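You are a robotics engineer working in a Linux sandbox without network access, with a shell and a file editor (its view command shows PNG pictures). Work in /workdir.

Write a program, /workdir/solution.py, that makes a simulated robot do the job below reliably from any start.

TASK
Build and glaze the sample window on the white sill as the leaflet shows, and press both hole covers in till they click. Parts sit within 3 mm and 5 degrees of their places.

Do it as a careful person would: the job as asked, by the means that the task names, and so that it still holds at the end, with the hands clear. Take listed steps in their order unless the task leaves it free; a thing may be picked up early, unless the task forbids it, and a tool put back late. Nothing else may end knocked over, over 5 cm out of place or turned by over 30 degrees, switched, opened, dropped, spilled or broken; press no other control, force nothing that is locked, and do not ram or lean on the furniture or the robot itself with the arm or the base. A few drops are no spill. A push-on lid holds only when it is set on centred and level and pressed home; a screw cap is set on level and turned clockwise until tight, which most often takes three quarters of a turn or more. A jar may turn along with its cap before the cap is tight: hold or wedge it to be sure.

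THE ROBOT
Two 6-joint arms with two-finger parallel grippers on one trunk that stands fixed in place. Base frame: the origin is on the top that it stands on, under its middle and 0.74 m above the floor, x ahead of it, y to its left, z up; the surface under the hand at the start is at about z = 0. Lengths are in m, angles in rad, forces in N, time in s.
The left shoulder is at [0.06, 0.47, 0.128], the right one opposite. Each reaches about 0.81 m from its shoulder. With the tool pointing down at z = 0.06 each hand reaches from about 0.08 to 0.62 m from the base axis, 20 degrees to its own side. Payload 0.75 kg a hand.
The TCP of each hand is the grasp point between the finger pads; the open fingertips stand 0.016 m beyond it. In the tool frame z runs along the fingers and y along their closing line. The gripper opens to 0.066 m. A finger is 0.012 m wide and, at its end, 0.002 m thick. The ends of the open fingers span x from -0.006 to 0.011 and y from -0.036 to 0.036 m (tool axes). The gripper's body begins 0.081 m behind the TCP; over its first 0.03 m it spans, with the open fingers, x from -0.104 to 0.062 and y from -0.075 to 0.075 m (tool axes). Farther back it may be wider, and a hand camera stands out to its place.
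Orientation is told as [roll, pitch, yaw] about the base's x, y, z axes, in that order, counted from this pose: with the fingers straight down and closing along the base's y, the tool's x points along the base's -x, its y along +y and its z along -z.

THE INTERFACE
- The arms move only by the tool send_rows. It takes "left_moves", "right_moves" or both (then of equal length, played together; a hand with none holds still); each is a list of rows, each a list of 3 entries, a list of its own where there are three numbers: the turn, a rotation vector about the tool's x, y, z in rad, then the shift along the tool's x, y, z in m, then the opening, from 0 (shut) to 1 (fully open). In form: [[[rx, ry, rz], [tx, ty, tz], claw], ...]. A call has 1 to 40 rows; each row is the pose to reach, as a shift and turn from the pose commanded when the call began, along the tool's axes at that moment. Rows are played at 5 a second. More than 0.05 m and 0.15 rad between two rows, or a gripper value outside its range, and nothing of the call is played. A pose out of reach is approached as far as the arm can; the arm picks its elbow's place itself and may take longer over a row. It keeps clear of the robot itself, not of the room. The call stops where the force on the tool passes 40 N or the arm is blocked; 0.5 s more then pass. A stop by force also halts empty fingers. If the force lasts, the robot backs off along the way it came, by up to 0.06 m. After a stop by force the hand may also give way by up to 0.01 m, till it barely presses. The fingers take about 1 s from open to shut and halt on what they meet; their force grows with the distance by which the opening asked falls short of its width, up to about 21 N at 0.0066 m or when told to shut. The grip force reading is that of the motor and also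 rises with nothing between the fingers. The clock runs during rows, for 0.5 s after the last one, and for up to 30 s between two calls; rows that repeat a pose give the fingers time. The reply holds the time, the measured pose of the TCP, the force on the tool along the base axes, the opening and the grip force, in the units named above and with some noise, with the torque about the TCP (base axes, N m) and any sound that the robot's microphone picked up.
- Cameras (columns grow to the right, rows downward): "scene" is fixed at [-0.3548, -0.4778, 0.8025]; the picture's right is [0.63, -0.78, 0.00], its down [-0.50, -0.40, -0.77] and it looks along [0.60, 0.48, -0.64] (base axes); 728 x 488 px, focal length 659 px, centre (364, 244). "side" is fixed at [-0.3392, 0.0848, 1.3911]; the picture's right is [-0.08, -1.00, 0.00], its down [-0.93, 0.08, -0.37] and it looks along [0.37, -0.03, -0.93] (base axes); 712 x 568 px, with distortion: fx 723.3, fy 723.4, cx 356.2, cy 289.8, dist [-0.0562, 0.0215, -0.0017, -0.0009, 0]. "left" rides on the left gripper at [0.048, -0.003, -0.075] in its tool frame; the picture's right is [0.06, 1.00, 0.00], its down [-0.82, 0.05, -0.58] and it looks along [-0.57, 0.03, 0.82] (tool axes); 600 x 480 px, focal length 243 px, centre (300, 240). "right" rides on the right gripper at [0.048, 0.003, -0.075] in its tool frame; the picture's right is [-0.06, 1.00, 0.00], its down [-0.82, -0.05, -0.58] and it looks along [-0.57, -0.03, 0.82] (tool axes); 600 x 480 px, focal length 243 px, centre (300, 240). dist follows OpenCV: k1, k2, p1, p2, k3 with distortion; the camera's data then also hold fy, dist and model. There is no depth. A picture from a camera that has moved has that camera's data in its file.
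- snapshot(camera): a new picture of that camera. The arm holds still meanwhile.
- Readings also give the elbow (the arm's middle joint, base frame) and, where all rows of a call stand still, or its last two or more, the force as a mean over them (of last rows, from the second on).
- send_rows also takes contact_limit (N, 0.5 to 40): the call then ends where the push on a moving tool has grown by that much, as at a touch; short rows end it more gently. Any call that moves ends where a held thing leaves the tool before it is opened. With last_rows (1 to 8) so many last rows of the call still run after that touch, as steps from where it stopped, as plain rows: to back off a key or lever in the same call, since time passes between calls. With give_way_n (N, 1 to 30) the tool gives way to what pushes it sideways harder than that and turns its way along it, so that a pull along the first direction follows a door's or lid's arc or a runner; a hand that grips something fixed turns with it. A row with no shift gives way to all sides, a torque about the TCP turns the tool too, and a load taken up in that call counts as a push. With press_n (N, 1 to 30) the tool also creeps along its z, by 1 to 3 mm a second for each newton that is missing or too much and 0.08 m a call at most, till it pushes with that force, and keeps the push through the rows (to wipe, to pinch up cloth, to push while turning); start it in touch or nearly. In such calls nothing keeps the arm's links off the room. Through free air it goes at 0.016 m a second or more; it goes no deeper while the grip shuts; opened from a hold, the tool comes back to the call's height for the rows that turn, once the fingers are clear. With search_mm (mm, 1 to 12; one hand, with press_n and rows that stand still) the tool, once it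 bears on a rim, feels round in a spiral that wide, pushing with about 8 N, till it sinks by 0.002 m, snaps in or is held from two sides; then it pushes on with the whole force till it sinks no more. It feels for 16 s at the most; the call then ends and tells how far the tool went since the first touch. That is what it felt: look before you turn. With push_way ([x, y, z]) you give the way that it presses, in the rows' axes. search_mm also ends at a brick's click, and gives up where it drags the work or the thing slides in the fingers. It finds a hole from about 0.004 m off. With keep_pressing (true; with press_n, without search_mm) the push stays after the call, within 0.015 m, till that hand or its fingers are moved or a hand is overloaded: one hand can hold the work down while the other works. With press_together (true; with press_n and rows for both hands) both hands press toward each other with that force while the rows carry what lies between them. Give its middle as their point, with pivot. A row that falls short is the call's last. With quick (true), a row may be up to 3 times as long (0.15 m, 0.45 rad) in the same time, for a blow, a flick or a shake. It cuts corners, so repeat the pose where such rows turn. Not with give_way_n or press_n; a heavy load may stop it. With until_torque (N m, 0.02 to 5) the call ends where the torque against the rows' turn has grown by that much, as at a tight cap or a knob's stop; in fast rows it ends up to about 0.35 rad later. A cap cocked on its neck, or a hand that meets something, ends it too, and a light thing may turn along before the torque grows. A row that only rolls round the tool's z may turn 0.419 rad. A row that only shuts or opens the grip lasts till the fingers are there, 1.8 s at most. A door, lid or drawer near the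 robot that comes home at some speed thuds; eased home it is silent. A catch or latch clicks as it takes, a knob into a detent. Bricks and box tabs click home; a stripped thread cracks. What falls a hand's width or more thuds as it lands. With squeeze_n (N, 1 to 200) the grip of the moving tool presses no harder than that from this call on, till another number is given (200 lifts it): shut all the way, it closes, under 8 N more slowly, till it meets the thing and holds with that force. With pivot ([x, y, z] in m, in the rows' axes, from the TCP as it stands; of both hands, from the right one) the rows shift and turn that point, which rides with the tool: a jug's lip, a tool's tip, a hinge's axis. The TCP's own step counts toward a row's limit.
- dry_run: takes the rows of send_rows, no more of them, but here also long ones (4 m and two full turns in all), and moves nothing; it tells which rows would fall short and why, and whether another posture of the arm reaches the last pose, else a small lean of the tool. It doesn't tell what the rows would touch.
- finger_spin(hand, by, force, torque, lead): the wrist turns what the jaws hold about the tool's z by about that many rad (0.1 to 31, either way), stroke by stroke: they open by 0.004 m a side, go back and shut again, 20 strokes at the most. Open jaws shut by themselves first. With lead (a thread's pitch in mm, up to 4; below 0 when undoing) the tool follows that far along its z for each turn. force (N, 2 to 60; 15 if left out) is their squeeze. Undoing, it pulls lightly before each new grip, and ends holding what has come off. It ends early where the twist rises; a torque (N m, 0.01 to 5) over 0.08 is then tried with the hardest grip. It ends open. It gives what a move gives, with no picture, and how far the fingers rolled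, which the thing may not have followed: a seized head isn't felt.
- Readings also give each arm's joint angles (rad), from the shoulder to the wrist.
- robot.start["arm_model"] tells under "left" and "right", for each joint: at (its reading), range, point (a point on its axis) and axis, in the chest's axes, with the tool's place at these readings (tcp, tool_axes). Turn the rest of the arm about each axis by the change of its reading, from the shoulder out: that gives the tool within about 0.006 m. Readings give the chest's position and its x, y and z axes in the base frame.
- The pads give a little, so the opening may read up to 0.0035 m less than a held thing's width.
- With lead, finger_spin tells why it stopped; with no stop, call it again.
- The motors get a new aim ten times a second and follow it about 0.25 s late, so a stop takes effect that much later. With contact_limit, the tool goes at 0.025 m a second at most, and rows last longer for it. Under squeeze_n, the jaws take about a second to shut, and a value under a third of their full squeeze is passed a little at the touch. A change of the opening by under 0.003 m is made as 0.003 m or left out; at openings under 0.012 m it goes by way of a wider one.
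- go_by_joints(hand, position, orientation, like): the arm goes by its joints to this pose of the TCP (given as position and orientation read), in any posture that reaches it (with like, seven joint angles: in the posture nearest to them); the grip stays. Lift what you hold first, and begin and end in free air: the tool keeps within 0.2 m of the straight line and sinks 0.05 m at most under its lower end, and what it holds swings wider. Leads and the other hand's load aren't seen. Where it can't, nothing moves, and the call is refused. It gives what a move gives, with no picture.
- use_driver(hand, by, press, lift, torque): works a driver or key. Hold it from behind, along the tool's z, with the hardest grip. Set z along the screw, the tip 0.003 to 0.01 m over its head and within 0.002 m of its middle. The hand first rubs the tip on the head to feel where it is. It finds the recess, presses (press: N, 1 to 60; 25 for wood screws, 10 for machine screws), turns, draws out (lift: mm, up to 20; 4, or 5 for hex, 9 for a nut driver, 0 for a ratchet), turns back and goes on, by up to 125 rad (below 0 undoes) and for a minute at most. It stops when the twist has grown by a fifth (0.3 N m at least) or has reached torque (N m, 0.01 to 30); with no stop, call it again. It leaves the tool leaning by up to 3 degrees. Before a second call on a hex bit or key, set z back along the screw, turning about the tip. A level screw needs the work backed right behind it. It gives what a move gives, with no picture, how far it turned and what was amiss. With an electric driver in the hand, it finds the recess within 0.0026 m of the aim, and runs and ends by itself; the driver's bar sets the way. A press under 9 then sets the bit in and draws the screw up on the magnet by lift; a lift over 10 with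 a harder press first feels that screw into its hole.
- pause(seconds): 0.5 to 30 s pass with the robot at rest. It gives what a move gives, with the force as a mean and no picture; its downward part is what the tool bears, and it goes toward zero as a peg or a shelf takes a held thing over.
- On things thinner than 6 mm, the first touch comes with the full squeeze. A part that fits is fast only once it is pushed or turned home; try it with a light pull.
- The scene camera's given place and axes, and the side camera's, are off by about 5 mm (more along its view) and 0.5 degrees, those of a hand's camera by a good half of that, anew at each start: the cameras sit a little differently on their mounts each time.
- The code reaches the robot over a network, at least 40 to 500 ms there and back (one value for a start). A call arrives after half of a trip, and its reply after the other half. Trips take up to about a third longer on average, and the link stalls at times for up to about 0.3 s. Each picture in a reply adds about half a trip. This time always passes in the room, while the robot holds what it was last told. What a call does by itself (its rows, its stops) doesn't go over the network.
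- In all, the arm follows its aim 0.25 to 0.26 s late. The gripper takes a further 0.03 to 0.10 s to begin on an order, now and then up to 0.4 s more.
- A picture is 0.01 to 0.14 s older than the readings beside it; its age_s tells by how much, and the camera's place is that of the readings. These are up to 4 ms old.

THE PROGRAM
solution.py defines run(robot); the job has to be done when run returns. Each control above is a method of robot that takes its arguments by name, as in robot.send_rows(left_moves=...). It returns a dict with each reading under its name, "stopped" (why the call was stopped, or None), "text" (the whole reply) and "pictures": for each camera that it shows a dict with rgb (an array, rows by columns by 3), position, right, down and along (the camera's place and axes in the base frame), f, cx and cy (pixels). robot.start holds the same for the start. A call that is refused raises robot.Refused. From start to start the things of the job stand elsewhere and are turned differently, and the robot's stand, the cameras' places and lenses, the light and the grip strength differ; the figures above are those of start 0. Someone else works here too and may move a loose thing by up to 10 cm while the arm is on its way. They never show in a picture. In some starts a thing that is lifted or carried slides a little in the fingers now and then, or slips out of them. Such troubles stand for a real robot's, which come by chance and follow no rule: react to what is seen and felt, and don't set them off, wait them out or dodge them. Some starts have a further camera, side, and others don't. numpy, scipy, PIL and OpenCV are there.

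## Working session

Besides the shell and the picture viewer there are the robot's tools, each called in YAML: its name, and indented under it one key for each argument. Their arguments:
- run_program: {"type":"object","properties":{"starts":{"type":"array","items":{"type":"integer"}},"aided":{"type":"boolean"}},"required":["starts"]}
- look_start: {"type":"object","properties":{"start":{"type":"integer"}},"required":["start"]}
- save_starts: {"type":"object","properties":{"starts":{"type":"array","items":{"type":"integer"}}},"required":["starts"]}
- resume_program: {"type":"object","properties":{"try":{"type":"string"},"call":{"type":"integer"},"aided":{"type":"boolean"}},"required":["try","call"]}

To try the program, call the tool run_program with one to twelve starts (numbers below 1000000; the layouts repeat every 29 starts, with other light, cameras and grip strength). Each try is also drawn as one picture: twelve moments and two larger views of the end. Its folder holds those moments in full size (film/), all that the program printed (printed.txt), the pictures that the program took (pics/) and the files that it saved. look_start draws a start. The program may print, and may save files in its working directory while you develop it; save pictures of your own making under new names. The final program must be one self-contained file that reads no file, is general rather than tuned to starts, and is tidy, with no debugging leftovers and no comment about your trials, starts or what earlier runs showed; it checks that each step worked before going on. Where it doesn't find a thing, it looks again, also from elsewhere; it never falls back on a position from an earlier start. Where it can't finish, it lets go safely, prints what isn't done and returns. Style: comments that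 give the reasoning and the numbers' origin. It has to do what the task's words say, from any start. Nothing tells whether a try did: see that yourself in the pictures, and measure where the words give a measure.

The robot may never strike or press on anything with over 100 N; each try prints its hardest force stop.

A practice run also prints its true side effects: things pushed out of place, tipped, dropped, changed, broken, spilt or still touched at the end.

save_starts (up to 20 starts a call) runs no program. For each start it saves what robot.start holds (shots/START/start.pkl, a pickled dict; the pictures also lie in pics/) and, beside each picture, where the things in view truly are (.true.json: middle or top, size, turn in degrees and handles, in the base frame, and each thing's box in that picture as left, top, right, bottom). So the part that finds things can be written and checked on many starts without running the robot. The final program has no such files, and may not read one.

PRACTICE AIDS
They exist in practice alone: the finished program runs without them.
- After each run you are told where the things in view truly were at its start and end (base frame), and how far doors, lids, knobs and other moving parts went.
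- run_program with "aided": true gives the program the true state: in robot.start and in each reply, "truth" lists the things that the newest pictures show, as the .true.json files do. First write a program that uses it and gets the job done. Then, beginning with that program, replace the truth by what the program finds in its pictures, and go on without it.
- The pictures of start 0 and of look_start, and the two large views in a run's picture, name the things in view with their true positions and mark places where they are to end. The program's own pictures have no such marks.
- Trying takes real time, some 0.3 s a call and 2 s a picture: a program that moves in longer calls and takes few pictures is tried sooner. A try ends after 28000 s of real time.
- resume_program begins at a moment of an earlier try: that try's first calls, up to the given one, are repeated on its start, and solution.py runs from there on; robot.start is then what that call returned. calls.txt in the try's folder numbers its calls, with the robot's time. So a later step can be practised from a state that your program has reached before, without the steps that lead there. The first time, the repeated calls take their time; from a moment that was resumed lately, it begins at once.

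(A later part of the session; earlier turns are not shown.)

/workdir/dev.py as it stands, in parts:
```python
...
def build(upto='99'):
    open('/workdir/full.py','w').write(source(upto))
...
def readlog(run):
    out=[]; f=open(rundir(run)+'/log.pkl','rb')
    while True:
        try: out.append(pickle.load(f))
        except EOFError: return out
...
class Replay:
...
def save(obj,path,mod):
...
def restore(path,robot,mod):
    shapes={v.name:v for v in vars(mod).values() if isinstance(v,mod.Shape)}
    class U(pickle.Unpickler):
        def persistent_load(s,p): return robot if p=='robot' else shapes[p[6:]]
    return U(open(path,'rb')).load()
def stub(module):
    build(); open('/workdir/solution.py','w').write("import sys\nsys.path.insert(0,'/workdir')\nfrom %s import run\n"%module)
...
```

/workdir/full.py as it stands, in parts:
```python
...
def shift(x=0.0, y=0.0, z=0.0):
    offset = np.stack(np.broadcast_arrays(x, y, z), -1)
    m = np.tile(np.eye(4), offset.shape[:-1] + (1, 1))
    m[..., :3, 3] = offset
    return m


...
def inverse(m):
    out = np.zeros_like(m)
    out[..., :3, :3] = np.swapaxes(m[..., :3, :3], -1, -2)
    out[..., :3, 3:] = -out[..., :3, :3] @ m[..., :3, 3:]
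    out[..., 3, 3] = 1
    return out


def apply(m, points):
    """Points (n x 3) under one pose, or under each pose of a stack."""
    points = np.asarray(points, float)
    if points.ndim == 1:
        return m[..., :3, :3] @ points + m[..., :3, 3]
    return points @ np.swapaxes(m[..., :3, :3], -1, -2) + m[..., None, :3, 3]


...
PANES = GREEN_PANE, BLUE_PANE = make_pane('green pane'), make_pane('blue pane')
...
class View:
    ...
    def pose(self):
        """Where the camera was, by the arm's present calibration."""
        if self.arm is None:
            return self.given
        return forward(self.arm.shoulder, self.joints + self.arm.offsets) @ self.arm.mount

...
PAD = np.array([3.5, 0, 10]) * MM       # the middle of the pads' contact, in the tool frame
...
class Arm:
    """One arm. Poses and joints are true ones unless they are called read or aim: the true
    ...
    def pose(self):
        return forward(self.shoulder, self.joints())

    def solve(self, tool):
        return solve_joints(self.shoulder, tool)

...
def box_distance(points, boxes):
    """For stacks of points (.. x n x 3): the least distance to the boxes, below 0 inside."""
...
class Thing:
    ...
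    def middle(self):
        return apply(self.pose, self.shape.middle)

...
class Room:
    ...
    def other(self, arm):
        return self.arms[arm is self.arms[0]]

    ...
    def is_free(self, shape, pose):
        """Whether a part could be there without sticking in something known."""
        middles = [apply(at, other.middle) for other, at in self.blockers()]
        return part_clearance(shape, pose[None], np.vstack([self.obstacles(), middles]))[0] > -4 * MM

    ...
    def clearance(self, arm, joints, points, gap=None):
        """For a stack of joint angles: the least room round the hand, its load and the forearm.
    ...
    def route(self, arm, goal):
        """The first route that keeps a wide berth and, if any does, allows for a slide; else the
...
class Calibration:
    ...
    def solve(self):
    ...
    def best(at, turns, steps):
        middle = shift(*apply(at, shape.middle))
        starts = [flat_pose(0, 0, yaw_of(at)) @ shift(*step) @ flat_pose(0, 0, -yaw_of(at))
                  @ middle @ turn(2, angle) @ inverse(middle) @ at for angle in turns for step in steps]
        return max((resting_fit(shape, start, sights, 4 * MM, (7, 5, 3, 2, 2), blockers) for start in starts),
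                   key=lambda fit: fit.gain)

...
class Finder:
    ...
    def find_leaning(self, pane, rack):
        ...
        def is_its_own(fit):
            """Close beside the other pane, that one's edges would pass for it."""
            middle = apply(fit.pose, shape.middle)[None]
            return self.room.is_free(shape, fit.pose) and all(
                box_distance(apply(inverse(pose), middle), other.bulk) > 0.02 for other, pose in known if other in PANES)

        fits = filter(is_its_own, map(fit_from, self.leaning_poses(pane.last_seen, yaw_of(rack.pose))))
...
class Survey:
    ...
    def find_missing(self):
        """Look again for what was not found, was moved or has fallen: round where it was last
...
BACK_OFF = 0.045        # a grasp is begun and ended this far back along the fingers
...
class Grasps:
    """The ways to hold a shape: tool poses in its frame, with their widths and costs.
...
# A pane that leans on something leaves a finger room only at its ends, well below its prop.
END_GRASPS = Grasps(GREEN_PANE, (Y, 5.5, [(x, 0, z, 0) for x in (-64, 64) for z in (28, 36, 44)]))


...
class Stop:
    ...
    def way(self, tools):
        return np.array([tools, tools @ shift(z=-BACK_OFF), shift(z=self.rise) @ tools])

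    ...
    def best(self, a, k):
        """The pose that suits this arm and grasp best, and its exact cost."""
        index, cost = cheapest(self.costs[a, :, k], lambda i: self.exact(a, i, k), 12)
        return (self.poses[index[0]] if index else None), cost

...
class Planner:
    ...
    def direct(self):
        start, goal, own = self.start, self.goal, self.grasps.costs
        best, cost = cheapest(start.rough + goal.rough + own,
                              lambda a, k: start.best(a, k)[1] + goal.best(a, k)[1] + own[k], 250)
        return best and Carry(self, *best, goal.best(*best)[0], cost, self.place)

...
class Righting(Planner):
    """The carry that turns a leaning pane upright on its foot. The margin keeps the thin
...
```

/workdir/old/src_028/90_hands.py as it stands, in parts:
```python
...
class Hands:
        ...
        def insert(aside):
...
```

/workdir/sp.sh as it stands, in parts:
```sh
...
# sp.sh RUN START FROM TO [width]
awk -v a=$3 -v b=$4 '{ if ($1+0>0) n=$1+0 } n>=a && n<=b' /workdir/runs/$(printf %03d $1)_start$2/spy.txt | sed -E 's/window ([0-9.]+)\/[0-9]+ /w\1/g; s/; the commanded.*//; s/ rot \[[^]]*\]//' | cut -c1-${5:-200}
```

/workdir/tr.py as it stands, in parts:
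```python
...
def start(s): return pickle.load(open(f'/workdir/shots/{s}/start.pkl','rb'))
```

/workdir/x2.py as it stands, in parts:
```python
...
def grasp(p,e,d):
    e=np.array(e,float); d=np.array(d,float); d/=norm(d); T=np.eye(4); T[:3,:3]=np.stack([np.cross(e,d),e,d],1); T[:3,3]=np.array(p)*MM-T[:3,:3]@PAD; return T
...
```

```bash
cd /workdir && cat src/40_arm.py | sed -n 60,200p; cat > /tmp/l.py <<'E'
import sys; sys.path.insert(0,'/workdir')
import dev,numpy as np
L=dev.readlog('/workdir/runs/050_start146')
for n in range(681,689):
    nm,k,r=L[n]
    print(n,nm,{kk:(len(v) if isinstance(v,list) else v) for kk,v in k.items()})
    print('   ',r.get('text','')[:900].replace('\n',' | '))
nm,k,r=L[686]
for row in k['right_moves']: print(np.round(row[0],4),np.round(np.array(row[1])*1e3,1),row[2])
E
python /tmp/l.py
```

```text
    def gap(self):
        return self.reading('finger_gap')

    def read_pose(self):
        pose = shift(*self.reading('position'))
        pose[:3, :3] = Rotation.from_euler('xyz', self.reading('orientation')).as_matrix()
        return pose @ TOOL_DOWN

    def read_joints(self):
        q = solve_joints(self.shoulder, self.read_pose())
        if np.isnan(q).any():       # fully stretched: the coarser joint readings will do
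            q = np.array(self.reading('joint angles'))[[0, 1, 3, 4, 5, 6]]
            q = q * ([-1, 1, 1, -1, 1, -1] if self.side == 'left' else 1)
        return q

    def joints_for_camera(self, camera):
        q = solve_joints(self.shoulder, self.camera_bias @ camera @ inverse(MOUNTS[self.side]))
        return self.read_joints() if np.isnan(q).any() else q

    def joints(self):
        return self.read_joints() + self.offsets

    def pose(self):
        return forward(self.shoulder, self.joints())

    def solve(self, tool):
        return solve_joints(self.shoulder, tool)

    def longest_slide(self):
        """How far the held part could slide down before it leaves the pads."""
        tool, thing = self.pose(), self.holding
        return apply(tool @ thing.in_hand, thing.shape.corners)[:, 2].max() - apply(tool, PAD)[2]

    def look(self):
        return View(self.link.call('snapshot', camera=self.side)['pictures'][self.side], self)

    def dead_band(self):
        """How far each joint's aim must lead it before friction lets it move (rad), measured with
        small steps in free air. The shoulder's friction grows with its load, so with the reach."""
        reach = norm((apply(self.pose(), [0, 0, -HAND_LENGTH]) - self.shoulder)[:2])
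        return np.array([2.6, max(30 * reach, 6.0), 7.0, 3.0, 3.6, 2.7]) * 1e-3

    def rows(self, aims):
        poses = inverse(forward(self.shoulder, self.aim)) @ forward(self.shoulder, aims)
        claw = float(np.clip(self.opening / FULL_GAP, 0, 1))
        return [[twist[3:].tolist(), twist[:3].tolist(), claw] for twist in to_twist(poses)]

    def in_steps(self, aims):
        """The aims, with more in between where a row would be longer than the robot allows
        (0.05 m, 0.15 rad): after a hard push the last aim lies far from where the hand is."""
        path = np.vstack([self.aim, aims])
        poses = forward(self.shoulder, path)
        steps = to_twist(inverse(poses[:-1]) @ poses[1:])
        counts = np.maximum(norm(steps[:, :3]) / 0.045, norm(steps[:, 3:]) / 0.14).astype(int) + 1
        return np.vstack([np.linspace(a, b, count + 1)[1:] for a, b, count in zip(path, path[1:], counts)])

    def play(self, aims, free=True, **options):
        """Send rows of aimed joints; tells why the robot stopped, if it did.

        A move that ends free of touch tells the lag. Each move also scatters by about 0.6 mm,
        which must not be chased, so the lag is averaged over the moves in one posture."""
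        aims = self.in_steps(aims)
        for first in range(0, len(aims), 40):
            part = aims[first:first + 40]
            expected = before = self.read_joints()
            reply = self.link.call('send_rows', **{f'{self.side}_moves': self.rows(part)}, **options)
            if reply['stopped'] or 'out of reach' in reply['text']:
                self.start_afresh()
                return reply['stopped'] or 'out of reach'
            self.aim, band = part[-1], self.dead_band()
            for rest in part - self.lag:
                expected = np.clip(expected, rest - band, rest + band)
            self.doubt += 0.2 + (norm(expected - before) / 0.15) ** 2
            if free:
                self.lag = self.lag + (expected - self.read_joints()) * self.doubt / (self.doubt + 1)
                self.doubt /= self.doubt + 1
        return None

    def allowed(self, goal):
        """Whether the robot, which keeps its own distance from its foot, would go down to this
        pose. The aim leads the hand by some millimetres, so it is asked for a little more."""
        inward = self.shoulder[:2] - goal[:2, 3]
        if norm(inward) > 0.21:
            return True
        beyond = shift(*(inward / norm(inward) * 3 * MM), np.array([0.2, 0.1, -3 * MM]))
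        over = self.solve(beyond @ goal) - self.offsets
        if np.isnan(over).any():
            return False
        aims = np.vstack([np.linspace(self.aim, over[0], 14)[1:], over[1:]])
        reply = self.link.call('dry_run', **{f'{self.side}_moves': self.rows(aims)})
        short = re.search(r'fall short: row ([\d, ]+)', reply['text'])
        return not short or str(len(aims)) not in re.findall(r'\d+', short.group(1))

    def follow(self, path, speed=0.03):
        """Move through these joints with at most speed metres a row, easing in and out."""
        path = np.vstack([self.aim, np.asarray(path) - self.offsets + self.lag])
        fine = np.vstack([np.linspace(a, b, 8, endpoint=False) for a, b in zip(path, path[1:])] + [path[-1]])
        poses = forward(self.shoulder, fine)
        steps = to_twist(inverse(poses[:-1]) @ poses[1:])
        # A row may turn 0.15 rad; 0.12 leaves room for the bends between the fine steps.
        rows = np.maximum.reduce([norm(steps[:, :3]) / speed, norm(steps[:, 3:]) / 0.12,
                                  np.abs(np.diff(fine, axis=0)).max(1) / 0.12]) + 1e-6
        along = np.r_[0, np.cumsum(rows)]
        for count in range(1, 400):
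            pace = np.minimum(np.minimum(np.arange(1, count + 1), np.arange(count, 0, -1)) / 2.5, 1)
            if pace.sum() >= along[-1]:
                break
        marks = np.cumsum(pace) / pace.sum() * along[-1]
        return self.play(np.stack([np.interp(marks, along, fine[:, j]) for j in range(6)], 1))

    def grip(self, opening):
        """Take the strain off the joints, so that the hand stays put, then move the fingers."""
        self.play([self.read_joints() + self.lag], free=False)
        self.opening = float(np.clip(opening, 0, FULL_GAP))
        self.play([self.aim], free=False)

    def glide(self, goal, pace=0.012, **options):
        """Straight to goal from where the hand has got to, with each joint's lag and dead band
        made up for."""
        pose, q = self.pose(), self.joints()
        twist = to_twist(inverse(pose) @ goal)
        count = int(max(norm(twist[:3]) / pace, norm(twist[3:]) / 0.06)) + 1
        steps = self.solve(pose @ from_twist(np.linspace(0, twist, count + 1)[1:])) - q
        if np.isnan(steps).any() or np.abs(np.diff(steps, axis=0, prepend=0)).max() > 0.4:
            return 'out of reach'
        push = self.dead_band() * np.clip(steps / 0.002, -1, 1)
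        return self.play(self.read_joints() + self.lag + steps + push, **options)

    def stir(self, goal, radius):
        """Sink slowly onto goal while circling. Joints that keep moving don't stick, so a chamfer
        can guide what is held under a light push."""
        share = np.arange(1, 41) / 40
        circle = radius * ramp(share, 1, 0.8) * np.exp(2j * np.pi * 6 * share)
        height = (self.pose() - goal)[2, 3] * ramp(share, 0.8, 0)
        steps = self.solve(shift(circle.real, circle.imag, height) @ goal) - self.joints()
        if np.isnan(steps).any() or np.abs(steps).max() > 0.4:
            return 'out of reach'
        push = self.dead_band() * np.clip(np.diff(steps, axis=0, prepend=0) / 0.0008, -1, 1)
        return self.play(self.read_joints() + self.lag + steps + push, free=False)
681 send_rows {'right_moves': 14}
    time: 1211.8 | left_position: [0.3375, 0.4534, 0.2911] | left_orientation: [0.015, 0.021, 0.002] | left_contact_force: [2.2, -0.7, 0.9] | left_wrist_torque: [-0.04, -0.06, 0.0] | left_finger_gap: 0.0 | left_gripper_force: 23.5 | left_joint angles: [0.068, -0.236, 0.0, 1.616, -0.014, 1.784, 0.066] | left_elbow: [0.0479, 0.4708, 0.4339] | right_position: [0.3437, -0.1613, 0.2192] | right_orientation: [0.005, -0.082, -0.204] | right_contact_force: [9.0, 10.8, 2.7] | right_wrist_torque: [0.05, 0.13, 0.02] | right_finger_gap: 0.0196 | right_gripper_force: 32.8 | right_joint angles: [0.86, 0.173, 0.0, 1.381, -0.068, 1.543, 1.063] | right_elbow: [0.132, -0.386, 0.4129] | right joints allow a turn about the tool's z of: [1.92, -4.014] | chest position: [-0.0002, -0.0001, 0.1279] | chest axes: [[1.0, 0.0, 0.0], [0.0, 1.0, 0.0], [0.0, 0.0, 1.0]]
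682 snapshot {'camera': 'right'}
    taken
683 send_rows {'right_moves': 2}
    time: 1214.0 | left_position: [0.3374, 0.4535, 0.2912] | left_orientation: [0.015, 0.021, 0.002] | left_contact_force: [2.9, -1.2, 1.4] | left_wrist_torque: [-0.02, -0.07, 0.01] | left_finger_gap: 0.0 | left_gripper_force: 24.1 | left_joint angles: [0.068, -0.237, 0.0, 1.616, -0.014, 1.784, 0.066] | left_elbow: [0.0479, 0.4708, 0.4339] | right_position: [0.3405, -0.1624, 0.1997] | right_orientation: [0.009, -0.078, -0.204] | right_contact_force: [10.1, 11.8, 4.3] | right_wrist_torque: [-0.32, 0.1, 0.03] | right_finger_gap: 0.0196 | right_gripper_force: 32.7 | right_joint angles: [0.862, 0.162, 0.0, 1.459, -0.065, 1.473, 1.07] | right_elbow: [0.13, -0.3881, 0.414] | right joints allow a turn about the tool's z of: [1.92, -4.014] | chest position: [-0.0002, -0.0001, 0.1279] | chest axes: [[1.0, 0.0, 0.0], [0.0, 1.0, 0.0], [0.0, 0.0, 1.0]]
684 snapshot {'camera': 'right'}
    taken
685 send_rows {'right_moves': 1}
    time: 1216.2 | left_position: [0.3373, 0.4535, 0.2913] | left_orientation: [0.015, 0.021, 0.002] | left_contact_force: [2.9, -0.2, 0.9] | left_wrist_torque: [-0.02, -0.06, -0.02] | left_finger_gap: 0.0 | left_gripper_force: 24.4 | left_joint angles: [0.068, -0.237, 0.0, 1.616, -0.014, 1.785, 0.066] | left_elbow: [0.0479, 0.4708, 0.4339] | right_position: [0.3409, -0.1607, 0.1914] | right_orientation: [0.007, -0.068, -0.207] | right_contact_force: [0.2, 0.1, 4.6] | right_wrist_torque: [-0.33, 0.1, -0.01] | right_finger_gap: 0.0196 | right_gripper_force: 33.0 | right_joint angles: [0.86, 0.175, 0.0, 1.471, -0.056, 1.457, 1.072] | right_elbow: [0.132, -0.3861, 0.4132] | right joints allow a turn about the tool's z of: [1.92, -4.014] | chest position: [-0.0002, -0.0001, 0.1279] | chest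 axes: [[1.0, 0.0, 0.0], [0.0, 1.0, 0.0], [0.0, 0.0, 1.0]]
686 send_rows {'right_moves': 40}
    time: 1223.2 | left_position: [0.3371, 0.4536, 0.2914] | left_orientation: [0.015, 0.021, 0.002] | left_contact_force: [-1.2, 0.2, -0.5] | left_wrist_torque: [-0.05, -0.11, 0.04] | left_finger_gap: 0.0 | left_gripper_force: 24.0 | left_joint angles: [0.068, -0.237, 0.0, 1.616, -0.014, 1.785, 0.066] | left_elbow: [0.047, 0.4711, 0.4341] | right_position: [0.3396, -0.1611, 0.1871] | right_orientation: [0.011, -0.082, -0.214] | right_contact_force: [-2.2, -2.8, 2.0] | right_wrist_torque: [-0.07, 0.08, -0.01] | right_finger_gap: 0.0196 | right_gripper_force: 32.5 | right_joint angles: [0.867, 0.166, 0.0, 1.499, -0.068, 1.429, 1.089] | right_elbow: [0.13, -0.3868, 0.4139] | right joints allow a turn about the tool's z of: [1.92, -4.014] | chest position: [-0.0002, -0.0001, 0.1279] | chest axes: [[1.0, 0.0, 0.0], [0.0, 1.0, 0.0], [0.0, 0.0, 1.0]] | stops so far: 1, the hardest at 53 N | stopped in row 31 (right hand): the force on the
687 send_rows {'right_moves': 20}
    time: 1228.5 | left_position: [0.3371, 0.4536, 0.2915] | left_orientation: [0.015, 0.021, 0.002] | left_contact_force: [-0.8, -0.4, -0.7] | left_wrist_torque: [-0.04, -0.1, -0.01] | left_finger_gap: 0.0 | left_gripper_force: 24.2 | left_joint angles: [0.068, -0.237, 0.0, 1.616, -0.014, 1.785, 0.066] | left_elbow: [0.047, 0.4711, 0.4341] | right_position: [0.2098, -0.1484, 0.0588] | right_orientation: [0.026, -0.115, 1.086] | right_contact_force: [1.3, 1.7, 5.6] | right_wrist_torque: [-0.28, 0.1, 0.0] | right_finger_gap: 0.0196 | right_gripper_force: 33.3 | right_joint angles: [1.122, 0.073, 0.0, 2.082, 0.028, 0.871, 0.017] | right_elbow: [0.095, -0.397, 0.4229] | right joints allow a turn about the tool's z of: [2.967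, -2.967] | chest position: [-0.0002, -0.0001, 0.1279] | chest axes: [[1.0, 0.0, 0.0], [0.0, 1.0, 0.0], [0.0, 0.0, 1.0]] | stops so far: 1, the hardest at 53 N
688 snapshot {'camera': 'right'}
    taken
[-0.   -0.01 -0.01] [-1.7  1.1 -1.6] 0.0
[-0.02 -0.02 -0.  ] [ 1.6 -0.3 -9.8] 0.0
[-0.02 -0.02 -0.  ] [ 1.3 -1.3 -9.4] 0.0
[-0.02 -0.02 -0.  ] [-0.  -2.6 -9. ] 0.0
[-0.01 -0.01 -0.  ] [-1.5 -0.3 -1.2] 0.0
[-0.01 -0.01 -0.  ] [-2.7  1.4 -2.3] 0.0
[-0.01 -0.01 -0.  ] [-0.9  3.1 -2.1] 0.0
[-0.01 -0.01 -0.  ] [ 0.9  1.1 -1.5] 0.0
[-0.02 -0.02 -0.  ] [ 1.9 -0.4 -7.7] 0.0
[-0.02 -0.02 -0.  ] [ 0.7 -1.9 -7.3] 0.0
[-0.02 -0.02 -0.  ] [-0.1 -2.7 -6.9] 0.0
[-0.01 -0.01 -0.  ] [-2.6  1.4 -0.5] 0.0
[-0.01 -0.01 -0.  ] [-2.   1.9 -0.3] 0.0
[-0.01 -0.01 -0.  ] [-0.7  3.4 -0.1] 0.0
[-0.02 -0.01 -0.  ] [ 1.5  0.2 -3.8] 0.0
[-0.02 -0.02 -0.  ] [ 2.  -0.6 -5.7] 0.0
[-0.02 -0.02 -0.  ] [ 0.3 -2.3 -5.2] 0.0
[-0.01 -0.01 -0.  ] [-0.2 -2.1 -0.5] 0.0
[-0.01 -0.01 -0.  ] [-2.5  1.3  1.5] 0.0
[-0.01 -0.01 -0.  ] [-1.2  2.5  1.7] 0.0
[-0.01 -0.01 -0.  ] [-0.1  3.1  2.8] 0.0
[-0.02 -0.02 -0.  ] [ 1.9 -0.2 -3.9] 0.0
[-0.02 -0.02 -0.  ] [ 1.6 -1.2 -3.6] 0.0
[-0.02 -0.02 -0.  ] [ 0.3 -2.5 -3.2] 0.0
[-0.01 -0.01 -0.  ] [-1.2 -0.2  4.6] 0.0
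[-0.01 -0.01 -0.  ] [-2.4  1.5  3.6] 0.0
[-0.01 -0.01 -0.  ] [-0.6  3.1  3.8] 0.0
[-0.01 -0.01 -0.  ] [1.3 1.2 4.4] 0.0
[-0.02 -0.02 -0.  ] [ 2.2 -0.3 -1.9] 0.0
[-0.02 -0.02 -0.  ] [ 1.1 -1.8 -1.5] 0.0
[-0.02 -0.02 -0.  ] [ 0.2 -2.6 -1.1] 0.0
[-0.01 -0.01 -0.  ] [-2.2  1.4  5.3] 0.0
[-0.   -0.01 -0.  ] [-0.9  1.5  5.3] 0.0
[-0.01 -0.01 -0.  ] [0.1 2.7 5.2] 0.0
[-0.02 -0.01 -0.  ] [ 2.1 -0.7 -0.1] 0.0
[-0.02 -0.02 -0.  ] [ 1.5 -1.3 -0.9] 0.0
[-0.02 -0.01 -0.  ] [ 0.6 -2.2 -0.6] 0.0
[-0.01 -0.01 -0.  ] [-0.7  0.2  2.9] 0.0
[-0.01 -0.01 -0.  ] [-0.7  1.6  3.7] 0.0
[-0.01 -0.01 -0.  ] [0.4 0.5 2.4] 0.0
```

```bash
cd /workdir && cat fp3.py; sed -n 1,140p src/50_room.py
```

```text
import sys,time,dev,numpy as np,glob
dev.build()
import full
from full import *
np.set_printoptions(precision=1,suppress=True)
for st in sys.argv[1:]:
    d=glob.glob('/workdir/runs/047_start'+st)[0]
    robot=dev.Replay(d,n=0); job=dev.restore('/tmp/lean_%s.pkl'%st,robot,full)
    Arm.allowed=lambda s,g:True
    t=job.survey.parts[10]; t0=time.time(); c=Righting(job.room,t).direct()
    if not c: print(st,'no plan'); continue
    tl=lambda p:np.degrees(np.arccos(-(p@c.grasp)[2,2]))
    print(st,c.thing.shape.name,c.arm.side,'pad',apply(c.grasp,PAD)*1e3,'tilt %.0f/%.0f'%(tl(c.start),tl(c.pose)),'to',c.pose[:3,3]*1e3,'yaw %.0f'%(yaw_of(c.pose)/DEG),'cost %.1f'%c.cost,'%.0fs'%(time.time()-t0),'joints',c.arm.solve(c.start@c.grasp))
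    print('  route',job.room.route(c.arm,c.arm.solve(c.start@c.grasp@shift(z=-BACK_OFF))) is not None)


# ---------------------------------------------------------------------------
# What stands where, and how the hands get past it
# ---------------------------------------------------------------------------

# Boxes round the hand in the tool frame, from its outline as the other hand's camera sees it.
# For a finger, y counts outward from its pad.
FINGER_BOXES = np.array([box(-3, 9.5, 0, 2.5, 12, 16.5), box(-6, 11, 0, 4.5, 6, 12), box(-9, 13, 0, 8, 0, 6),
                         box(-13, 15, 0, 13, -12, 0), box(-19, 19, 1, 19, -25, -12),
                         box(-29, 28, 3, 27, -73, -25)]) * MM
# The fingers' slide, the lump on its back, the camera and the wrist, each with 3 mm to spare.
BODY_BOXES = np.array([box(-33, 28, 0, 78, -108, -73), box(-110, -33, 0, 26, -142, -92),
                       box(28, 65, 0, 13, -97, -70), box(-45, 42, 0, 45, -230, -108)]) * MM
TRAVEL_FLOOR = 0.125        # over the tallest loose part, which someone may have moved unseen
WIDE_BERTH = 0.018          # three times what a fast hand strays from its path
SLANTS = [np.zeros(2)] + [drift * np.array([np.cos(a), np.sin(a)])
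                          for drift in (0.3, 0.7) for a in np.arange(8) * np.pi / 4]
SIGHT = np.array([-0.21, 0, 0.978])     # from the camera, the middle of what the fingers leave free


def densely(vias, step):
    """Joint angles along the way through vias, at most step apart."""
    return np.vstack([np.linspace(a, b, int(np.abs(b - a).max() / step) + 2) for a, b in zip(vias, vias[1:])])


def hand_boxes(gap):
    """The half of the hand at y > 0; the other half mirrors it."""
    return np.vstack([FINGER_BOXES + np.array([0, gap / 2, 0])[:, None], BODY_BOXES])


def box_corners(boxes):
    return np.array([corner for b in boxes for corner in itertools.product(*b)])


def box_distance(points, boxes):
    """For stacks of points (.. x n x 3): the least distance to the boxes, below 0 inside."""
    least = np.full(points.shape[:-2], np.inf)
    if points.shape[-2]:
        for bounds in boxes:
            out = np.abs(points - bounds.mean(1)) - (bounds[:, 1] - bounds[:, 0]) / 2
            least = np.minimum(least, (norm(np.maximum(out, 0)) + np.minimum(out.max(-1), 0)).min(-1))
    return least


def near_points(points, centres, radius):
    """Those points that lie within the box round the centres, widened by radius."""
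    centres = centres.reshape(-1, 3)
    return points[((points > centres.min(0) - radius) & (points < centres.max(0) + radius)).all(1)]


def hand_clearance(tools, gap, points):
    """For a stack of tool poses: how far the hand is from the points."""
    out = np.empty(len(tools))
    for first in range(0, len(tools), 8):
        some = tools[first:first + 8]
        local = apply(inverse(some), near_points(points, apply(some, [-0.015, 0, -0.11]), 0.17))
        local[..., 1] = np.abs(local[..., 1])
        out[first:first + 8] = box_distance(local, hand_boxes(gap))
    return out


def hand_corners(tools, gap):
    corners = box_corners(hand_boxes(gap))
    return apply(tools, np.vstack([corners, corners * [1, -1, 1]]))


def hand_height(tools, gap):
    return hand_corners(tools, gap)[..., 2].min(-1)


def part_clearance(shape, poses, points):
    """For a stack of a part's poses: how far it is from the points."""
    points = near_points(points, apply(poses, shape.corners), 0.04)
    return box_distance(apply(inverse(poses), points), shape.bulk)


class Thing:
    """A shape at a pose (None while it is not known)."""

    def __init__(self, shape, pose=None, fixed=False):
        self.shape, self.pose, self.fixed = shape, pose, fixed
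        self.in_hand = None     # its pose in the tool's frame, while it is held
        self.grasp = None       # the planned tool pose in its own frame
        self.clearness = 0.0    # the share of its edges that the last close pictures showed
        self.last_seen = None   # where to look for it, once it is lost
        self.failed = []        # the arms and tool poses with which taking it went wrong

    def middle(self):
        return apply(self.pose, self.shape.middle)

    def lose(self):
        if self.pose is not None:
            self.last_seen, self.pose = self.middle(), None


class Room:
    def __init__(self, robot):
        self.link = Link(robot)
        self.arms = [Arm(self.link, 'left'), Arm(self.link, 'right')]
        self.things = [Thing(STAND, np.eye(4), fixed=True)]

    def other(self, arm):
        return self.arms[arm is self.arms[0]]

    def blockers(self, *but):
        return [(t.shape, t.pose) for t in self.things
                if t.pose is not None and t.in_hand is None and t not in but]

    def obstacles(self, *but):
        return np.vstack([apply(pose, shape.skin) for shape, pose in self.blockers(*but)])

    def is_free(self, shape, pose):
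        """Whether a part could be there without sticking in something known."""
        middles = [apply(at, other.middle) for other, at in self.blockers()]
        return part_clearance(shape, pose[None], np.vstack([self.obstacles(), middles]))[0] > -4 * MM

    def built(self):
        """The sill and what is built on it."""
        return [thing for thing in self.things if thing.fixed and thing.shape not in (STAND, LEAFLET, RACK, TRAY)]

    def intrusion(self, tool, gap):
        """How deep the hand's corners would stick in the window."""
        corners = hand_corners(tool, gap)
        return -min(box_distance(apply(inverse(thing.pose), corners), thing.shape.bulk) for thing in self.built())

    def hand(self, arm):
        """A hand as something that blocks the view."""
        half = hand_boxes(arm.gap)
        boxes = np.vstack([half, np.sort(half * np.array([1, -1, 1])[:, None])]) / MM
        return Shape('hand', [], boxes, [], boxes, spacing=1), arm.pose()

    def arm_points(self, arm):
        """Points on an arm's hand, on what it holds and on its forearm."""
        elbow, _, tool = arm_frames(arm.shoulder, arm.joints())
        half = np.vstack([box_skin(b, 0.025) for b in hand_boxes(arm.gap)])
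        forearm = box_skin(np.array(box(-40, 40, -40, 40, -40, 300)) * MM, 0.03)
        points = [apply(tool, half), apply(tool, half * [1, -1, 1]),
                  apply(elbow @ turn(1, arm.joints()[2]), forearm)]
        if arm.holding:
```

```bash
cd /workdir && for s in 147 148 150; do echo == $s; n=$(grep -n "LET FALL" runs/050_start$s/spy.txt | head -1 | cut -d: -f1); sed -n "$((n)),$((n+75))p" runs/050_start$s/spy.txt | grep -vE " to \[|held w|dz -?[0-9]{2}" | sed -E 's/window ([0-9.]+)\/[0-9]+ /w\1/g; s/; the commanded.*//; s/ rot \[[^]]*\]//' | cut -c1-160; done
```

```text
== 147
325 LET FALL green pane [310. 320.  48.]
  329 grip 0.0 -> 0.0 moved [-0.2 0.1 0.2] 
329 TROUBLE let fall
329 SAVED
335 search 3 views 0s: green p MISSING
  337 _loose green  0.87/94 [1.1 -0.1 0.4 -0.0 -0.6 -0.1] 
  339 l dz -7.8 miss [0.2 -0.3 0.7] Fz 5  
  340 l dz -5.5 miss [0.0 0.1 -0.1] Fz 3  
  341 _loose green  0.86/137 [1.6 2.0 -0.2 -0.1 0.1 1.5] 
  343 grip 0.0 -> 5.6 moved [-0.5 -0.3 0.5] 
  344 l dz 0.0 miss [0.0 0.0 0.0] Fz -0  
  345 l dz -1.0 miss [1.2 0.2 0.1] Fz -5  
  346 l dz -1.1 miss [1.6 0.3 0.4] Fz -6  
  347 l dz -1.4 miss [2.0 0.7 0.3] Fz -6  
  348 l dz -1.3 miss [2.4 1.0 0.3] Fz -7  
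  349 l dz -4.3 miss [2.4 1.1 1.4] Fz 4  
  351 grip 20.6 -> 20.5 moved [0.3 -0.2 0.2] 
352 SAVED
358 search 3 views 0s: green p [313 319  56] up1.0
358 PLAN green pane left from [313. 319.  56.] tilt 0/0 w 6 pad [0.0 0.0 62.0] cost 0.0 direct (0s, t=523)
  360 _loose green  0.82/147 [0.2 1.9 -1.1 -0.0 0.0 0.2] 
  363 l dz -9.9 miss [0.1 -0.1 -0.2] Fz 6  
  364 _loose green  0.88/289 [0.2 -2.3 2.1 -0.2 -0.2 0.0] 
  366 grip 0.0 -> 5.6 moved [0.1 -0.0 -0.2] 
  375 l dz 1.3 miss [0.4 1.3 0.7] Fz 4  
  377 l dz -1.4 miss [0.6 -0.1 0.5] Fz 4  
  388 grip 18.6 -> 18.5 moved [-0.2 -0.3 0.4] 
  391 seated w0.62[-0.3 -0.7 0.3] w0.69[-1.1 -0.4 -1.4] green  0.71/167 [0.6 0.0 0.2 0.0 -0.3 0.1] 
  truth [0.292, 0.058, 0.092] yaw 90.0 tilt 0 [0.043, 0.141]
391 PLAN blue pane left from [371. 319.  57.] tilt -30/-30 w 6 pad [14.0 0.0 62.0] cost 2.3 direct (0s, t=558)
  394 _loose blue p 0.65/95 [0.1 -1.0 0.1 -0.1 -0.0 0.3] 
  397 l dz -8.9 miss [0.1 -0.7 1.0] Fz 5  
  398 _loose blue p 0.41/57 [-0.2 -1.6 0.6 -0.1 0.3 -0.2] 
  400 grip 19.5 -> 18.5 moved [-0.1 0.0 -0.3] 
401 TROUBLE the blue pane is not where it was
401 SAVED
407 search 3 views 0s: blue pa [372 318  56] up1.0
407 PLAN blue pane left from [372. 318.  56.] tilt -30/-30 w 6 pad [14.0 0.0 62.0] cost 2.3 direct (0s, t=576)
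  409 _loose blue p 0.82/112 [0.6 0.2 1.2 -0.0 0.0 0.2] 
== 148
415 LET FALL green pane [316. 416.  57.]
  419 grip 0.0 -> 0.0 moved [0.1 0.1 0.3] 
419 TROUBLE let fall
419 SAVED
425 search 3 views 0s: green p MISSING
  427 _loose green  0.43/57 [5.5 1.1 -0.1 -0.1 0.5 4.3] 
427 TROUBLE the green pane is not where it was
  truth [0.35, 0.42, 0.067] yaw -90.0 tilt 38 [0.027, 0.107]
427 SAVED
433 search 3 views 0s: green p MISSING
  435 _loose green  0.84/115 [-0.8 0.7 1.8 0.2 0.1 -0.7] 
  436 l dz -7.5 miss [0.3 -1.2 -0.0] Fz -5  
  437 l dz -5.5 miss [0.3 -0.1 0.6] Fz -7  
  438 l dz -4.6 miss [0.5 -0.2 1.1] Fz -5  
  439 _loose green  0.91/122 [2.6 2.7 0.9 0.1 -0.0 1.3] 
  441 grip 0.0 -> 5.7 moved [0.2 -0.2 0.2] 
  442 l dz 0.0 miss [0.0 0.0 -0.1] Fz -0  
  443 l dz -1.0 miss [0.8 -0.1 0.2] Fz -6  
  444 l dz -1.2 miss [0.9 0.2 0.3] Fz -7  
  445 l dz -1.3 miss [0.5 0.8 0.0] Fz -6  
  446 l dz -1.0 miss [0.6 0.3 -0.1] Fz -7  
  447 l dz -3.9 miss [0.7 0.5 0.5] Fz 3  
  449 grip 20.7 -> 20.6 moved [0.0 0.0 -0.2] 
450 SAVED
456 search 3 views 0s: green p [320 417  56] up1.0
456 PLAN green pane left from [320. 417.  56.] tilt -0/-0 w 6 pad [0.0 0.0 62.0] cost 0.0 direct (0s, t=597)
  458 _loose green  0.78/153 [-0.1 1.0 -0.7 -0.0 0.2 0.1] 
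  461 l dz -9.5 miss [-0.0 0.3 1.0] Fz 5  
  462 _loose green  0.91/263 [0.3 -1.7 3.5 -0.0 0.0 -0.0] 
  464 grip 0.0 -> 5.6 moved [-0.3 -0.0 -0.1] 
  473 l dz -0.2 miss [1.0 -0.1 0.6] Fz 1  
  475 l dz 0.5 miss [-0.4 -1.4 -1.1] Fz 1  
  486 grip 18.7 -> 18.6 moved [0.2 0.2 -0.0] 
  489 seated w0.67[0.7 0.3 0.8] w0.67[1.9 0.4 0.3] green  0.72/178 [0.5 0.0 0.3 0.2 -0.0 -0.0] 
  truth [0.292, 0.158, 0.092] yaw -90.0 tilt 0 [0.043, 0.141]
489 PLAN blue pane left from [380. 415.  56.] tilt 15/15 w 6 pad [0.0 0.0 62.0] cost 0.2 direct (0s, t=633)
  492 _loose blue p 0.76/163 [-3.0 -0.4 1.8 -0.0 0.5 0.1] 
  495 l dz -8.6 miss [0.2 -0.5 -1.0] Fz 4  
  496 _loose blue p 0.82/240 [-0.1 3.3 1.5 0.2 0.0 -0.0] 
  498 grip 0.0 -> 5.7 moved [-0.9 -0.1 -0.4] 
== 150
374 LET FALL green pane [368. 312.  82.]
  378 grip 0.0 -> 0.0 moved [0.1 0.2 0.7] 
378 TROUBLE let fall
378 SAVED
384 search 3 views 0s: green p MISSING
384 TROUBLE no hand can bring it to its place
  truth [0.4, 0.32, 0.067] yaw -90.0 tilt 38 [0.027, 0.107]
384 SAVED
390 search 3 views 0s: green p MISSING
  392 _loose green  0.89/112 [1.4 -0.2 1.0 0.1 0.1 0.5] 
  394 l dz -7.9 miss [0.5 -0.4 0.2] Fz -6  
  395 l dz -5.0 miss [-0.2 -0.7 0.3] Fz -5  
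  396 _loose green  0.89/132 [0.5 0.5 0.3 -0.0 0.2 0.4] 
  398 grip 0.0 -> 5.4 moved [-0.2 -0.1 0.2] 
  399 l dz 0.0 miss [-0.0 0.0 -0.0] Fz 0  
  400 l dz -1.0 miss [0.2 -0.1 0.7] Fz -6  
  401 l dz -1.7 miss [0.0 0.3 0.5] Fz -6  
  402 l dz -1.5 miss [-0.2 0.5 -0.5] Fz -7  
  403 l dz -0.5 miss [0.0 0.3 0.1] Fz -7  
  404 l dz -4.1 miss [-0.3 -0.0 1.3] Fz 2  
  406 grip 20.4 -> 20.5 moved [-0.1 -0.2 -0.2] 
407 SAVED
413 search 3 views 0s: green p [373 317  56] up1.0
413 PLAN green pane left from [373. 317.  56.] tilt 7/8 w 6 pad [0.0 0.0 62.0] cost 0.0 direct (0s, t=586)
  415 _loose green  0.86/157 [-0.2 1.0 1.0 -0.0 0.0 0.1] 
  418 l dz -9.6 miss [0.0 -0.1 0.1] Fz 4  
  419 _loose green  0.92/299 [-0.3 3.9 1.9 0.2 0.1 -0.1] 
  421 grip 0.0 -> 5.4 moved [-0.1 0.1 -0.3] 
  430 l dz 1.6 miss [0.5 0.7 -0.6] Fz 4  
  432 l dz -0.9 miss [0.2 -0.8 -0.2] Fz 1  
  443 grip 18.4 -> 18.6 moved [-0.0 -0.2 0.2] 
  446 seated w0.73[0.5 0.1 0.0] w0.74[0.6 -0.8 0.8] green  0.81/241 [-0.2 0.0 0.3 0.2 0.7 -0.1] 
  truth [0.342, 0.058, 0.092] yaw 90.0 tilt 0 [0.043, 0.141]
446 PLAN blue pane left from [434. 314.  56.] tilt -37/-38 w 6 pad [14.0 0.0 84.0] cost 4.7 direct (0s, t=628)
  449 _loose blue p 0.74/101 [-2.1 0.4 0.7 0.0 -0.1 0.1] 
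  452 l dz -8.5 miss [-0.9 -0.2 0.2] Fz 5  
  453 _loose blue p 0.74/114 [-0.0 0.2 0.2 0.2 -0.1 -0.1] 
  455 grip 0.0 -> 5.6 moved [-0.2 -0.5 -0.5] 
```

```bash
cd /workdir && cat > fp5.py <<'E'
import sys,time,dev,numpy as np,glob,pickle
dev.build()
import full
from full import *
np.set_printoptions(precision=1,suppress=True)
Arm.allowed=lambda s,g:True
for run,st,n in [('050','145',369),('050','145',375),('050','145',381),('050','150',378),('050','148',419),('050','147',329)]:
    d='/workdir/runs/%s_start%s'%(run,st)
    robot=dev.Replay(d,n=n); job=dev.restore(d+'/m%03d.pkl'%n,robot,full)
    job.survey.find_missing()
    t=job.survey.parts[10]
    tr=[x for x in robot.truth if 'green' in x['name']]
    print(st,n,'found',t.middle()*1e3,'lean %.0f'%np.degrees(np.arccos(t.pose[2,2])),'truth',[(x['centre'],x.get('tilt')) for x in tr], 'blue',job.survey.parts[11].middle()*1e3,[x['centre'] for x in robot.truth if 'blue tint' in x['name']])
    dev.save(job,'/tmp/lean_%s_%d.pkl'%(st,n),full)
    r=Righting(job.room,t); c=r.direct(); print('  plan',c and (apply(c.grasp,PAD)*1e3,c.cost))
    tot=r.start.rough+r.goal.rough
    for a in range(2):
        for k in np.argsort(tot[a])[:400]:
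            if not np.isfinite(tot[a,k]): break
            arm=job.room.arms[a]; out=[]
            for s in (r.start,r.goal):
                ends=s.way(s.poses[0]@r.grasps.tools[k]); tools=np.vstack([ends,(ends[0]+ends[1:])/2])
                out.append(job.room.clearance(arm,arm.solve(tools),s.points,r.grasps.widths[k]+s.spare).min()*1e3)
            if min(out)>-1: print('   ',a,apply(r.grasps.tools[k],PAD)*1e3,'cost %.1f'%tot[a,k],np.array(out))
E
python fp5.py 2>&1 | cut -c1-260 | head -90
```

```text
145 369 found [350.3 413.7  68.9] lean 37 truth [([0.35, 0.415, 0.067], 38)] blue [381.  414.1  56.5] [[0.383, 0.415, 0.055]]
  plan None
    0 [-64.   0.  28.] cost 7.8 [ 1.4 17.1]
    0 [-64.   0.  44.] cost 11.3 [ 0.7 22.9]
    0 [-64.   0.  36.] cost 11.3 [ 0.5 22. ]
145 375 found [351.  412.8  66.8] lean 37 truth [([0.35, 0.415, 0.067], 38)] blue [381.  414.1  56.5] [[0.383, 0.415, 0.055]]
  plan None
    0 [-64.   0.  28.] cost 7.9 [ 0.9 14.4]
    0 [-64.   0.  44.] cost 11.4 [-0.7 20.9]
    0 [-64.   0.  36.] cost 11.4 [-0.5 20.6]
    0 [-64.   0.  28.] cost 11.4 [-0.6 15. ]
145 381 found [350.8 413.   66.7] lean 37 truth [([0.35, 0.415, 0.067], 38)] blue [381.  414.1  56.5] [[0.383, 0.415, 0.055]]
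  plan None
    0 [-64.   0.  28.] cost 7.9 [ 0.8 14.4]
    0 [-64.   0.  44.] cost 11.5 [-0.8 21.1]
    0 [-64.   0.  36.] cost 11.5 [-0.1 20.8]
    0 [-64.   0.  28.] cost 11.5 [-0.2 15. ]
150 378 found [402.3 309.6  72.3] lean 37 truth [([0.4, 0.32, 0.067], 38)] blue [434.  313.5  55.7] [[0.433, 0.314, 0.055]]
  plan None
    0 [-64.   0.  36.] cost 11.5 [ 0.8 22.1]
    0 [-64.   0.  28.] cost 11.5 [-0.3 21.7]
    0 [-64.   0.  28.] cost 11.5 [ 2.2 20.9]
148 419 found [351.4 417.5  68.9] lean 34 truth [([0.35, 0.42, 0.067], 38)] blue [380.1 415.   56.4] [[0.383, 0.414, 0.055]]
  plan (array([-64.,   0.,  36.]), np.float64(11.882276701259773))
    0 [-64.   0.  44.] cost 7.5 [-1.  19.2]
    0 [-64.   0.  28.] cost 7.5 [ 1.9 16.7]
    0 [-64.   0.  36.] cost 7.5 [ 1.4 17.8]
    0 [-64.   0.  44.] cost 11.0 [ 1.4 20.6]
    0 [-64.   0.  36.] cost 11.0 [ 3.6 19.9]
    0 [-64.   0.  36.] cost 11.0 [ 0.  18.7]
    0 [-64.   0.  28.] cost 11.0 [ 0.3 16.8]
147 329 found [341.1 320.9  67.4] lean 39 truth [([0.35, 0.32, 0.067], 38)] blue [371.1 319.1  56.9] [[0.383, 0.315, 0.055]]
  plan (array([-64.,   0.,  28.]), np.float64(9.140577296558941))
    0 [-64.   0.  28.] cost 5.6 [-0.1 17.9]
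    0 [-64.   0.  44.] cost 8.1 [ 0.2 22.1]
    0 [-64.   0.  36.] cost 8.1 [-0.5 21. ]
    0 [-64.   0.  28.] cost 8.1 [ 2.6 17.4]
    0 [-64.   0.  36.] cost 11.7 [ 2.4 22.5]
    0 [-64.   0.  44.] cost 11.7 [ 2.3 23.3]
    0 [-64.   0.  36.] cost 11.7 [ 0.7 21.8]
    0 [-64.   0.  28.] cost 11.7 [ 1.8 17.5]
    0 [-64.   0.  44.] cost 11.7 [-0.3 23.3]
```

```bash
cd /workdir && grep -n "PANE_HALF\b.*=\|PANE_HEIGHT.*=\|^PAD\|^TIPS" src/*.py | head; grep -n -A12 "^RACK" src/20_shapes.py | head -30; cat > fp6.py <<'E'
import sys,time,dev,numpy as np,glob,pickle
import full
from full import *
np.set_printoptions(precision=1,suppress=True)
Arm.allowed=lambda s,g:True
G=Grasps(GREEN_PANE, (Y, 5.5, [(x, 0, z, 0) for x in (-72,-68,-64,-58,58, 64,68,72) for z in (14,21,28, 36, 44)]))
full.END_GRASPS=G
for run,st,n in [('050','145',369),('050','145',375),('050','150',378),('050','148',419),('050','147',329)]:
    d='/workdir/runs/%s_start%s'%(run,st)
    robot=dev.Replay(d,n=n); job=dev.restore('/tmp/lean_%s_%d.pkl'%(st,n),robot,full)
    t=job.survey.parts[10]
    r=Righting(job.room,t)
    tot=r.start.rough+r.goal.rough
    print(st,n); best={}
    for a in range(2):
        for k in np.argsort(tot[a]):
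            if not np.isfinite(tot[a,k]): break
            arm=job.room.arms[a]; out=[]
            for s in (r.start,r.goal):
                ends=s.way(s.poses[0]@r.grasps.tools[k]); tools=np.vstack([ends,(ends[0]+ends[1:])/2])
                out.append(job.room.clearance(arm,arm.solve(tools),s.points,r.grasps.widths[k]+s.spare).min()*1e3)
            key=tuple((apply(G.tools[k],PAD)*1e3).round().astype(int)[[0,2]].tolist())
            if min(out)>best.get(key,(-2,))[0]: best[key]=(round(min(out),1),round(float(tot[a,k]),1))
    print('  ',{k:tuple(map(float,v)) for k,v in sorted(best.items())})
E
python fp6.py 2>&1 | cut -c1-900
```

```text
src/20_shapes.py:160:PANE_HALF, PANE_HEIGHT = 75.4, 98.0
src/40_arm.py:8:PAD = np.array([3.5, 0, 10]) * MM       # the middle of the pads' contact, in the tool frame
src/40_arm.py:9:TIPS = np.array([3.5, 0, 16.3]) * MM    # and of the shut fingertips
203:RACK_SLOT_X, RACK_FLOOR = 30.0, 6.0
204-
205-
206-def make_rack():
207-    """The wooden block whose two slots run along y."""
208-    size = (-50, 50, -60, 60, 0, 30)
209-    # The panes tint most of the wood, so the outline on the table has to tell where it is.
210-    marks = (patch(WOOD, (-44, 0, 44), (-45, 0, 45), [28]) + patch(NOT_TABLE, (-46, -12, 12, 46), (-56, 56), [2])
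211-             + patch(NOT_TABLE, (-46, 46), (-20, 20), [2])
212-             + patch(TABLE, (-55, 55), (-50, 0, 50), [0]) + patch(TABLE, (-12, 0, 12), (-65, 65), [0]))
213-    return Shape('rack', box_edges(*size), [box(*size)], marks)
214-
215-
--
247:RACK, TRAY, LEAFLET, STAND = make_rack(), make_tray(), make_leaflet(), make_stand()
248-
249-
250-def joined(parts):
251-    """One shape of several (shape, pose) that stand square to one another."""
252-    def moved(name):
253-        return np.vstack([np.sort(apply(pose, getattr(shape, name).transpose(0, 2, 1)), 1).transpose(0, 2, 1)
254-                          for shape, pose in parts]) / MM
255-
256-    edges = np.vstack([apply(pose, shape.edges) for shape, pose in parts]) / MM
257-    return Shape('window', edges, moved('solids'), [], moved('bulk'))
145 369
   {(-72, 14): (5.8, 11.3), (-72, 21): (8.2, 7.8), (-72, 28): (6.6, 7.8), (-72, 36): (7.9, 11.3), (-72, 44): (5.0, 11.3), (-68, 14): (2.6, 11.3), (-68, 21): (5.3, 7.8), (-68, 28): (4.5, 7.8), (-68, 36): (4.0, 11.3), (-68, 44): (3.8, 11.3), (-64, 14): (-0.4, 7.8), (-64, 21): (2.5, 11.3), (-64, 28): (1.4, 7.8), (-64, 36): (0.5, 11.3), (-64, 44): (0.7, 11.3), (-58, 14): (-1.9, 7.8), (-58, 36): (-1.0, 11.3)}
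145 375
   {(-72, 14): (3.0, 5.3), (-72, 21): (5.2, 7.9), (-72, 28): (4.0, 7.9), (-72, 36): (6.8, 11.4), (-72, 44): (2.7, 11.4), (-68, 14): (1.8, 11.4), (-68, 21): (2.5, 7.9), (-68, 28): (2.0, 7.9), (-68, 36): (2.8, 11.4), (-68, 44): (2.7, 11.4), (-64, 14): (-0.2, 11.4), (-64, 21): (1.8, 11.4), (-64, 28): (0.9, 7.9), (-64, 36): (-0.5, 11.4), (-64, 44): (-0.7, 11.4), (-58, 14): (-1.6, 11.4)}
150 378
   {(-72, 14): (3.9, 7.9), (-72, 21): (5.6, 7.9), (-72, 28): (5.9, 11.5), (-72, 36): (5.1, 11.5), (-72, 44): (2.9, 11.5), (-68, 14): (0.9, 7.9), (-68, 21): (2.6, 11.5), (-68, 28): (3.9, 11.5), (-68, 36): (2.3, 11.5), (-68, 44): (0.7, 11.5), (-64, 14): (-0.1, 7.9), (-64, 21): (-0.4, 11.5), (-64, 28): (2.2, 11.5), (-64, 36): (0.8, 11.5), (-64, 44): (-1.3, 11.5), (-58, 28): (-1.5, 11.5)}
148 419
   {(-72, 14): (8.0, 11.0), (-72, 21): (8.4, 7.5), (-72, 28): (8.0, 7.5), (-72, 36): (7.1, 11.0), (-72, 44): (4.9, 11.0), (-68, 14): (4.6, 11.0), (-68, 21): (5.1, 7.5), (-68, 28): (4.5, 7.5), (-68, 36): (5.5, 11.0), (-68, 44): (3.4, 11.0), (-64, 14): (1.5, 11.0), (-64, 21): (3.2, 7.5), (-64, 28): (1.9, 7.5), (-64, 36): (3.6, 11.0), (-64, 44): (1.4, 11.0), (-58, 14): (0.2, 7.5), (-58, 21): (0.0, 11.0), (-58, 28): (-1.7, 7.5), (-58, 36): (-0.9, 11.0)}
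147 329
   {(-72, 14): (8.7, 11.7), (-72, 21): (10.1, 8.1), (-72, 28): (7.6, 8.1), (-72, 36): (9.5, 11.7), (-72, 44): (4.2, 11.7), (-68, 14): (5.5, 11.7), (-68, 21): (7.2, 8.1), (-68, 28): (4.1, 8.1), (-68, 36): (6.3, 11.7), (-68, 44): (3.1, 11.7), (-64, 14): (2.1, 11.7), (-64, 21): (3.9, 8.1), (-64, 28): (2.6, 8.1), (-64, 36): (2.4, 11.7), (-64, 44): (2.3, 11.7), (-58, 14): (0.0, 11.7), (-58, 21): (0.2, 11.7), (-58, 28): (-1.2, 11.7), (-58, 36): (-1.2, 11.7)}
```

```bash
cd /workdir && python - <<'E'
p='src/80_plan.py'; s=open(p).read()
old="END_GRASPS = Grasps(GREEN_PANE, (Y, 5.5, [(x, 0, z, 0) for x in (-64, 64) for z in (28, 36, 44)]))\n"
new="""END_GRASPS = Grasps(GREEN_PANE, (Y, 5.5, [(end * x, 0, z, cost) for end in (-1, 1) for x, cost in ((64, 0), (69, 0.5))
                                          for z in (21, 28, 36, 44)]))
"""
assert old in s; open(p,'w').write(s.replace(old,new))
p='src/65_find.py'; s=open(p).read()
old="""            middle = apply(fit.pose, shape.middle)[None]
            return self.room.is_free(shape, fit.pose) and all(
                box_distance(apply(inverse(pose), middle), other.bulk) > 0.02 for other, pose in known if other in PANES)
"""
new="""            middle = apply(fit.pose, shape.middle)[None]
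            gaps = [box_distance(apply(inverse(pose), middle), other.bulk) for other, pose in known if other in PANES]
            return min(gaps, default=1) > 0.02 and self.room.is_free(shape, fit.pose)
"""
assert old in s; open(p,'w').write(s.replace(old,new))
E
python - <<'E'
import sys,time,dev,numpy as np
dev.build()
import full
from full import *
np.set_printoptions(precision=1,suppress=True)
Arm.allowed=lambda s,g:True
for run,st,n in [('050','145',369),('050','145',375),('050','145',381),('050','150',378),('050','148',419),('050','147',329)]:
    robot=dev.Replay('/workdir/runs/%s_start%s'%(run,st),n=n); job=dev.restore('/tmp/lean_%s_%d.pkl'%(st,n),robot,full)
    t0=time.time(); c=Righting(job.room,job.survey.parts[10]).direct(); print(st,n,c and (apply(c.grasp,PAD)*1e3,round(float(c.cost),1), job.room.route(c.arm,c.arm.solve(c.start@c.grasp@shift(z=-BACK_OFF))) is not None),'%.1fs'%(time.time()-t0))
E
awk 'length>120' full.py | wc -l
echo '"/workdir/runs/050_start145/m369.pkl"' > from.json; python -c "import dev; dev.stub('y1')"
```

```text
145 369 None 3.8s
145 375 None 3.6s
145 381 None 3.6s
150 378 (array([-69.,   0.,  21.]), 9.5, True) 2.2s
148 419 (array([-69.,   0.,  21.]), 6.6, True) 3.8s
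147 329 (array([-69.,   0.,  28.]), 7.0, True) 2.9s
0
```

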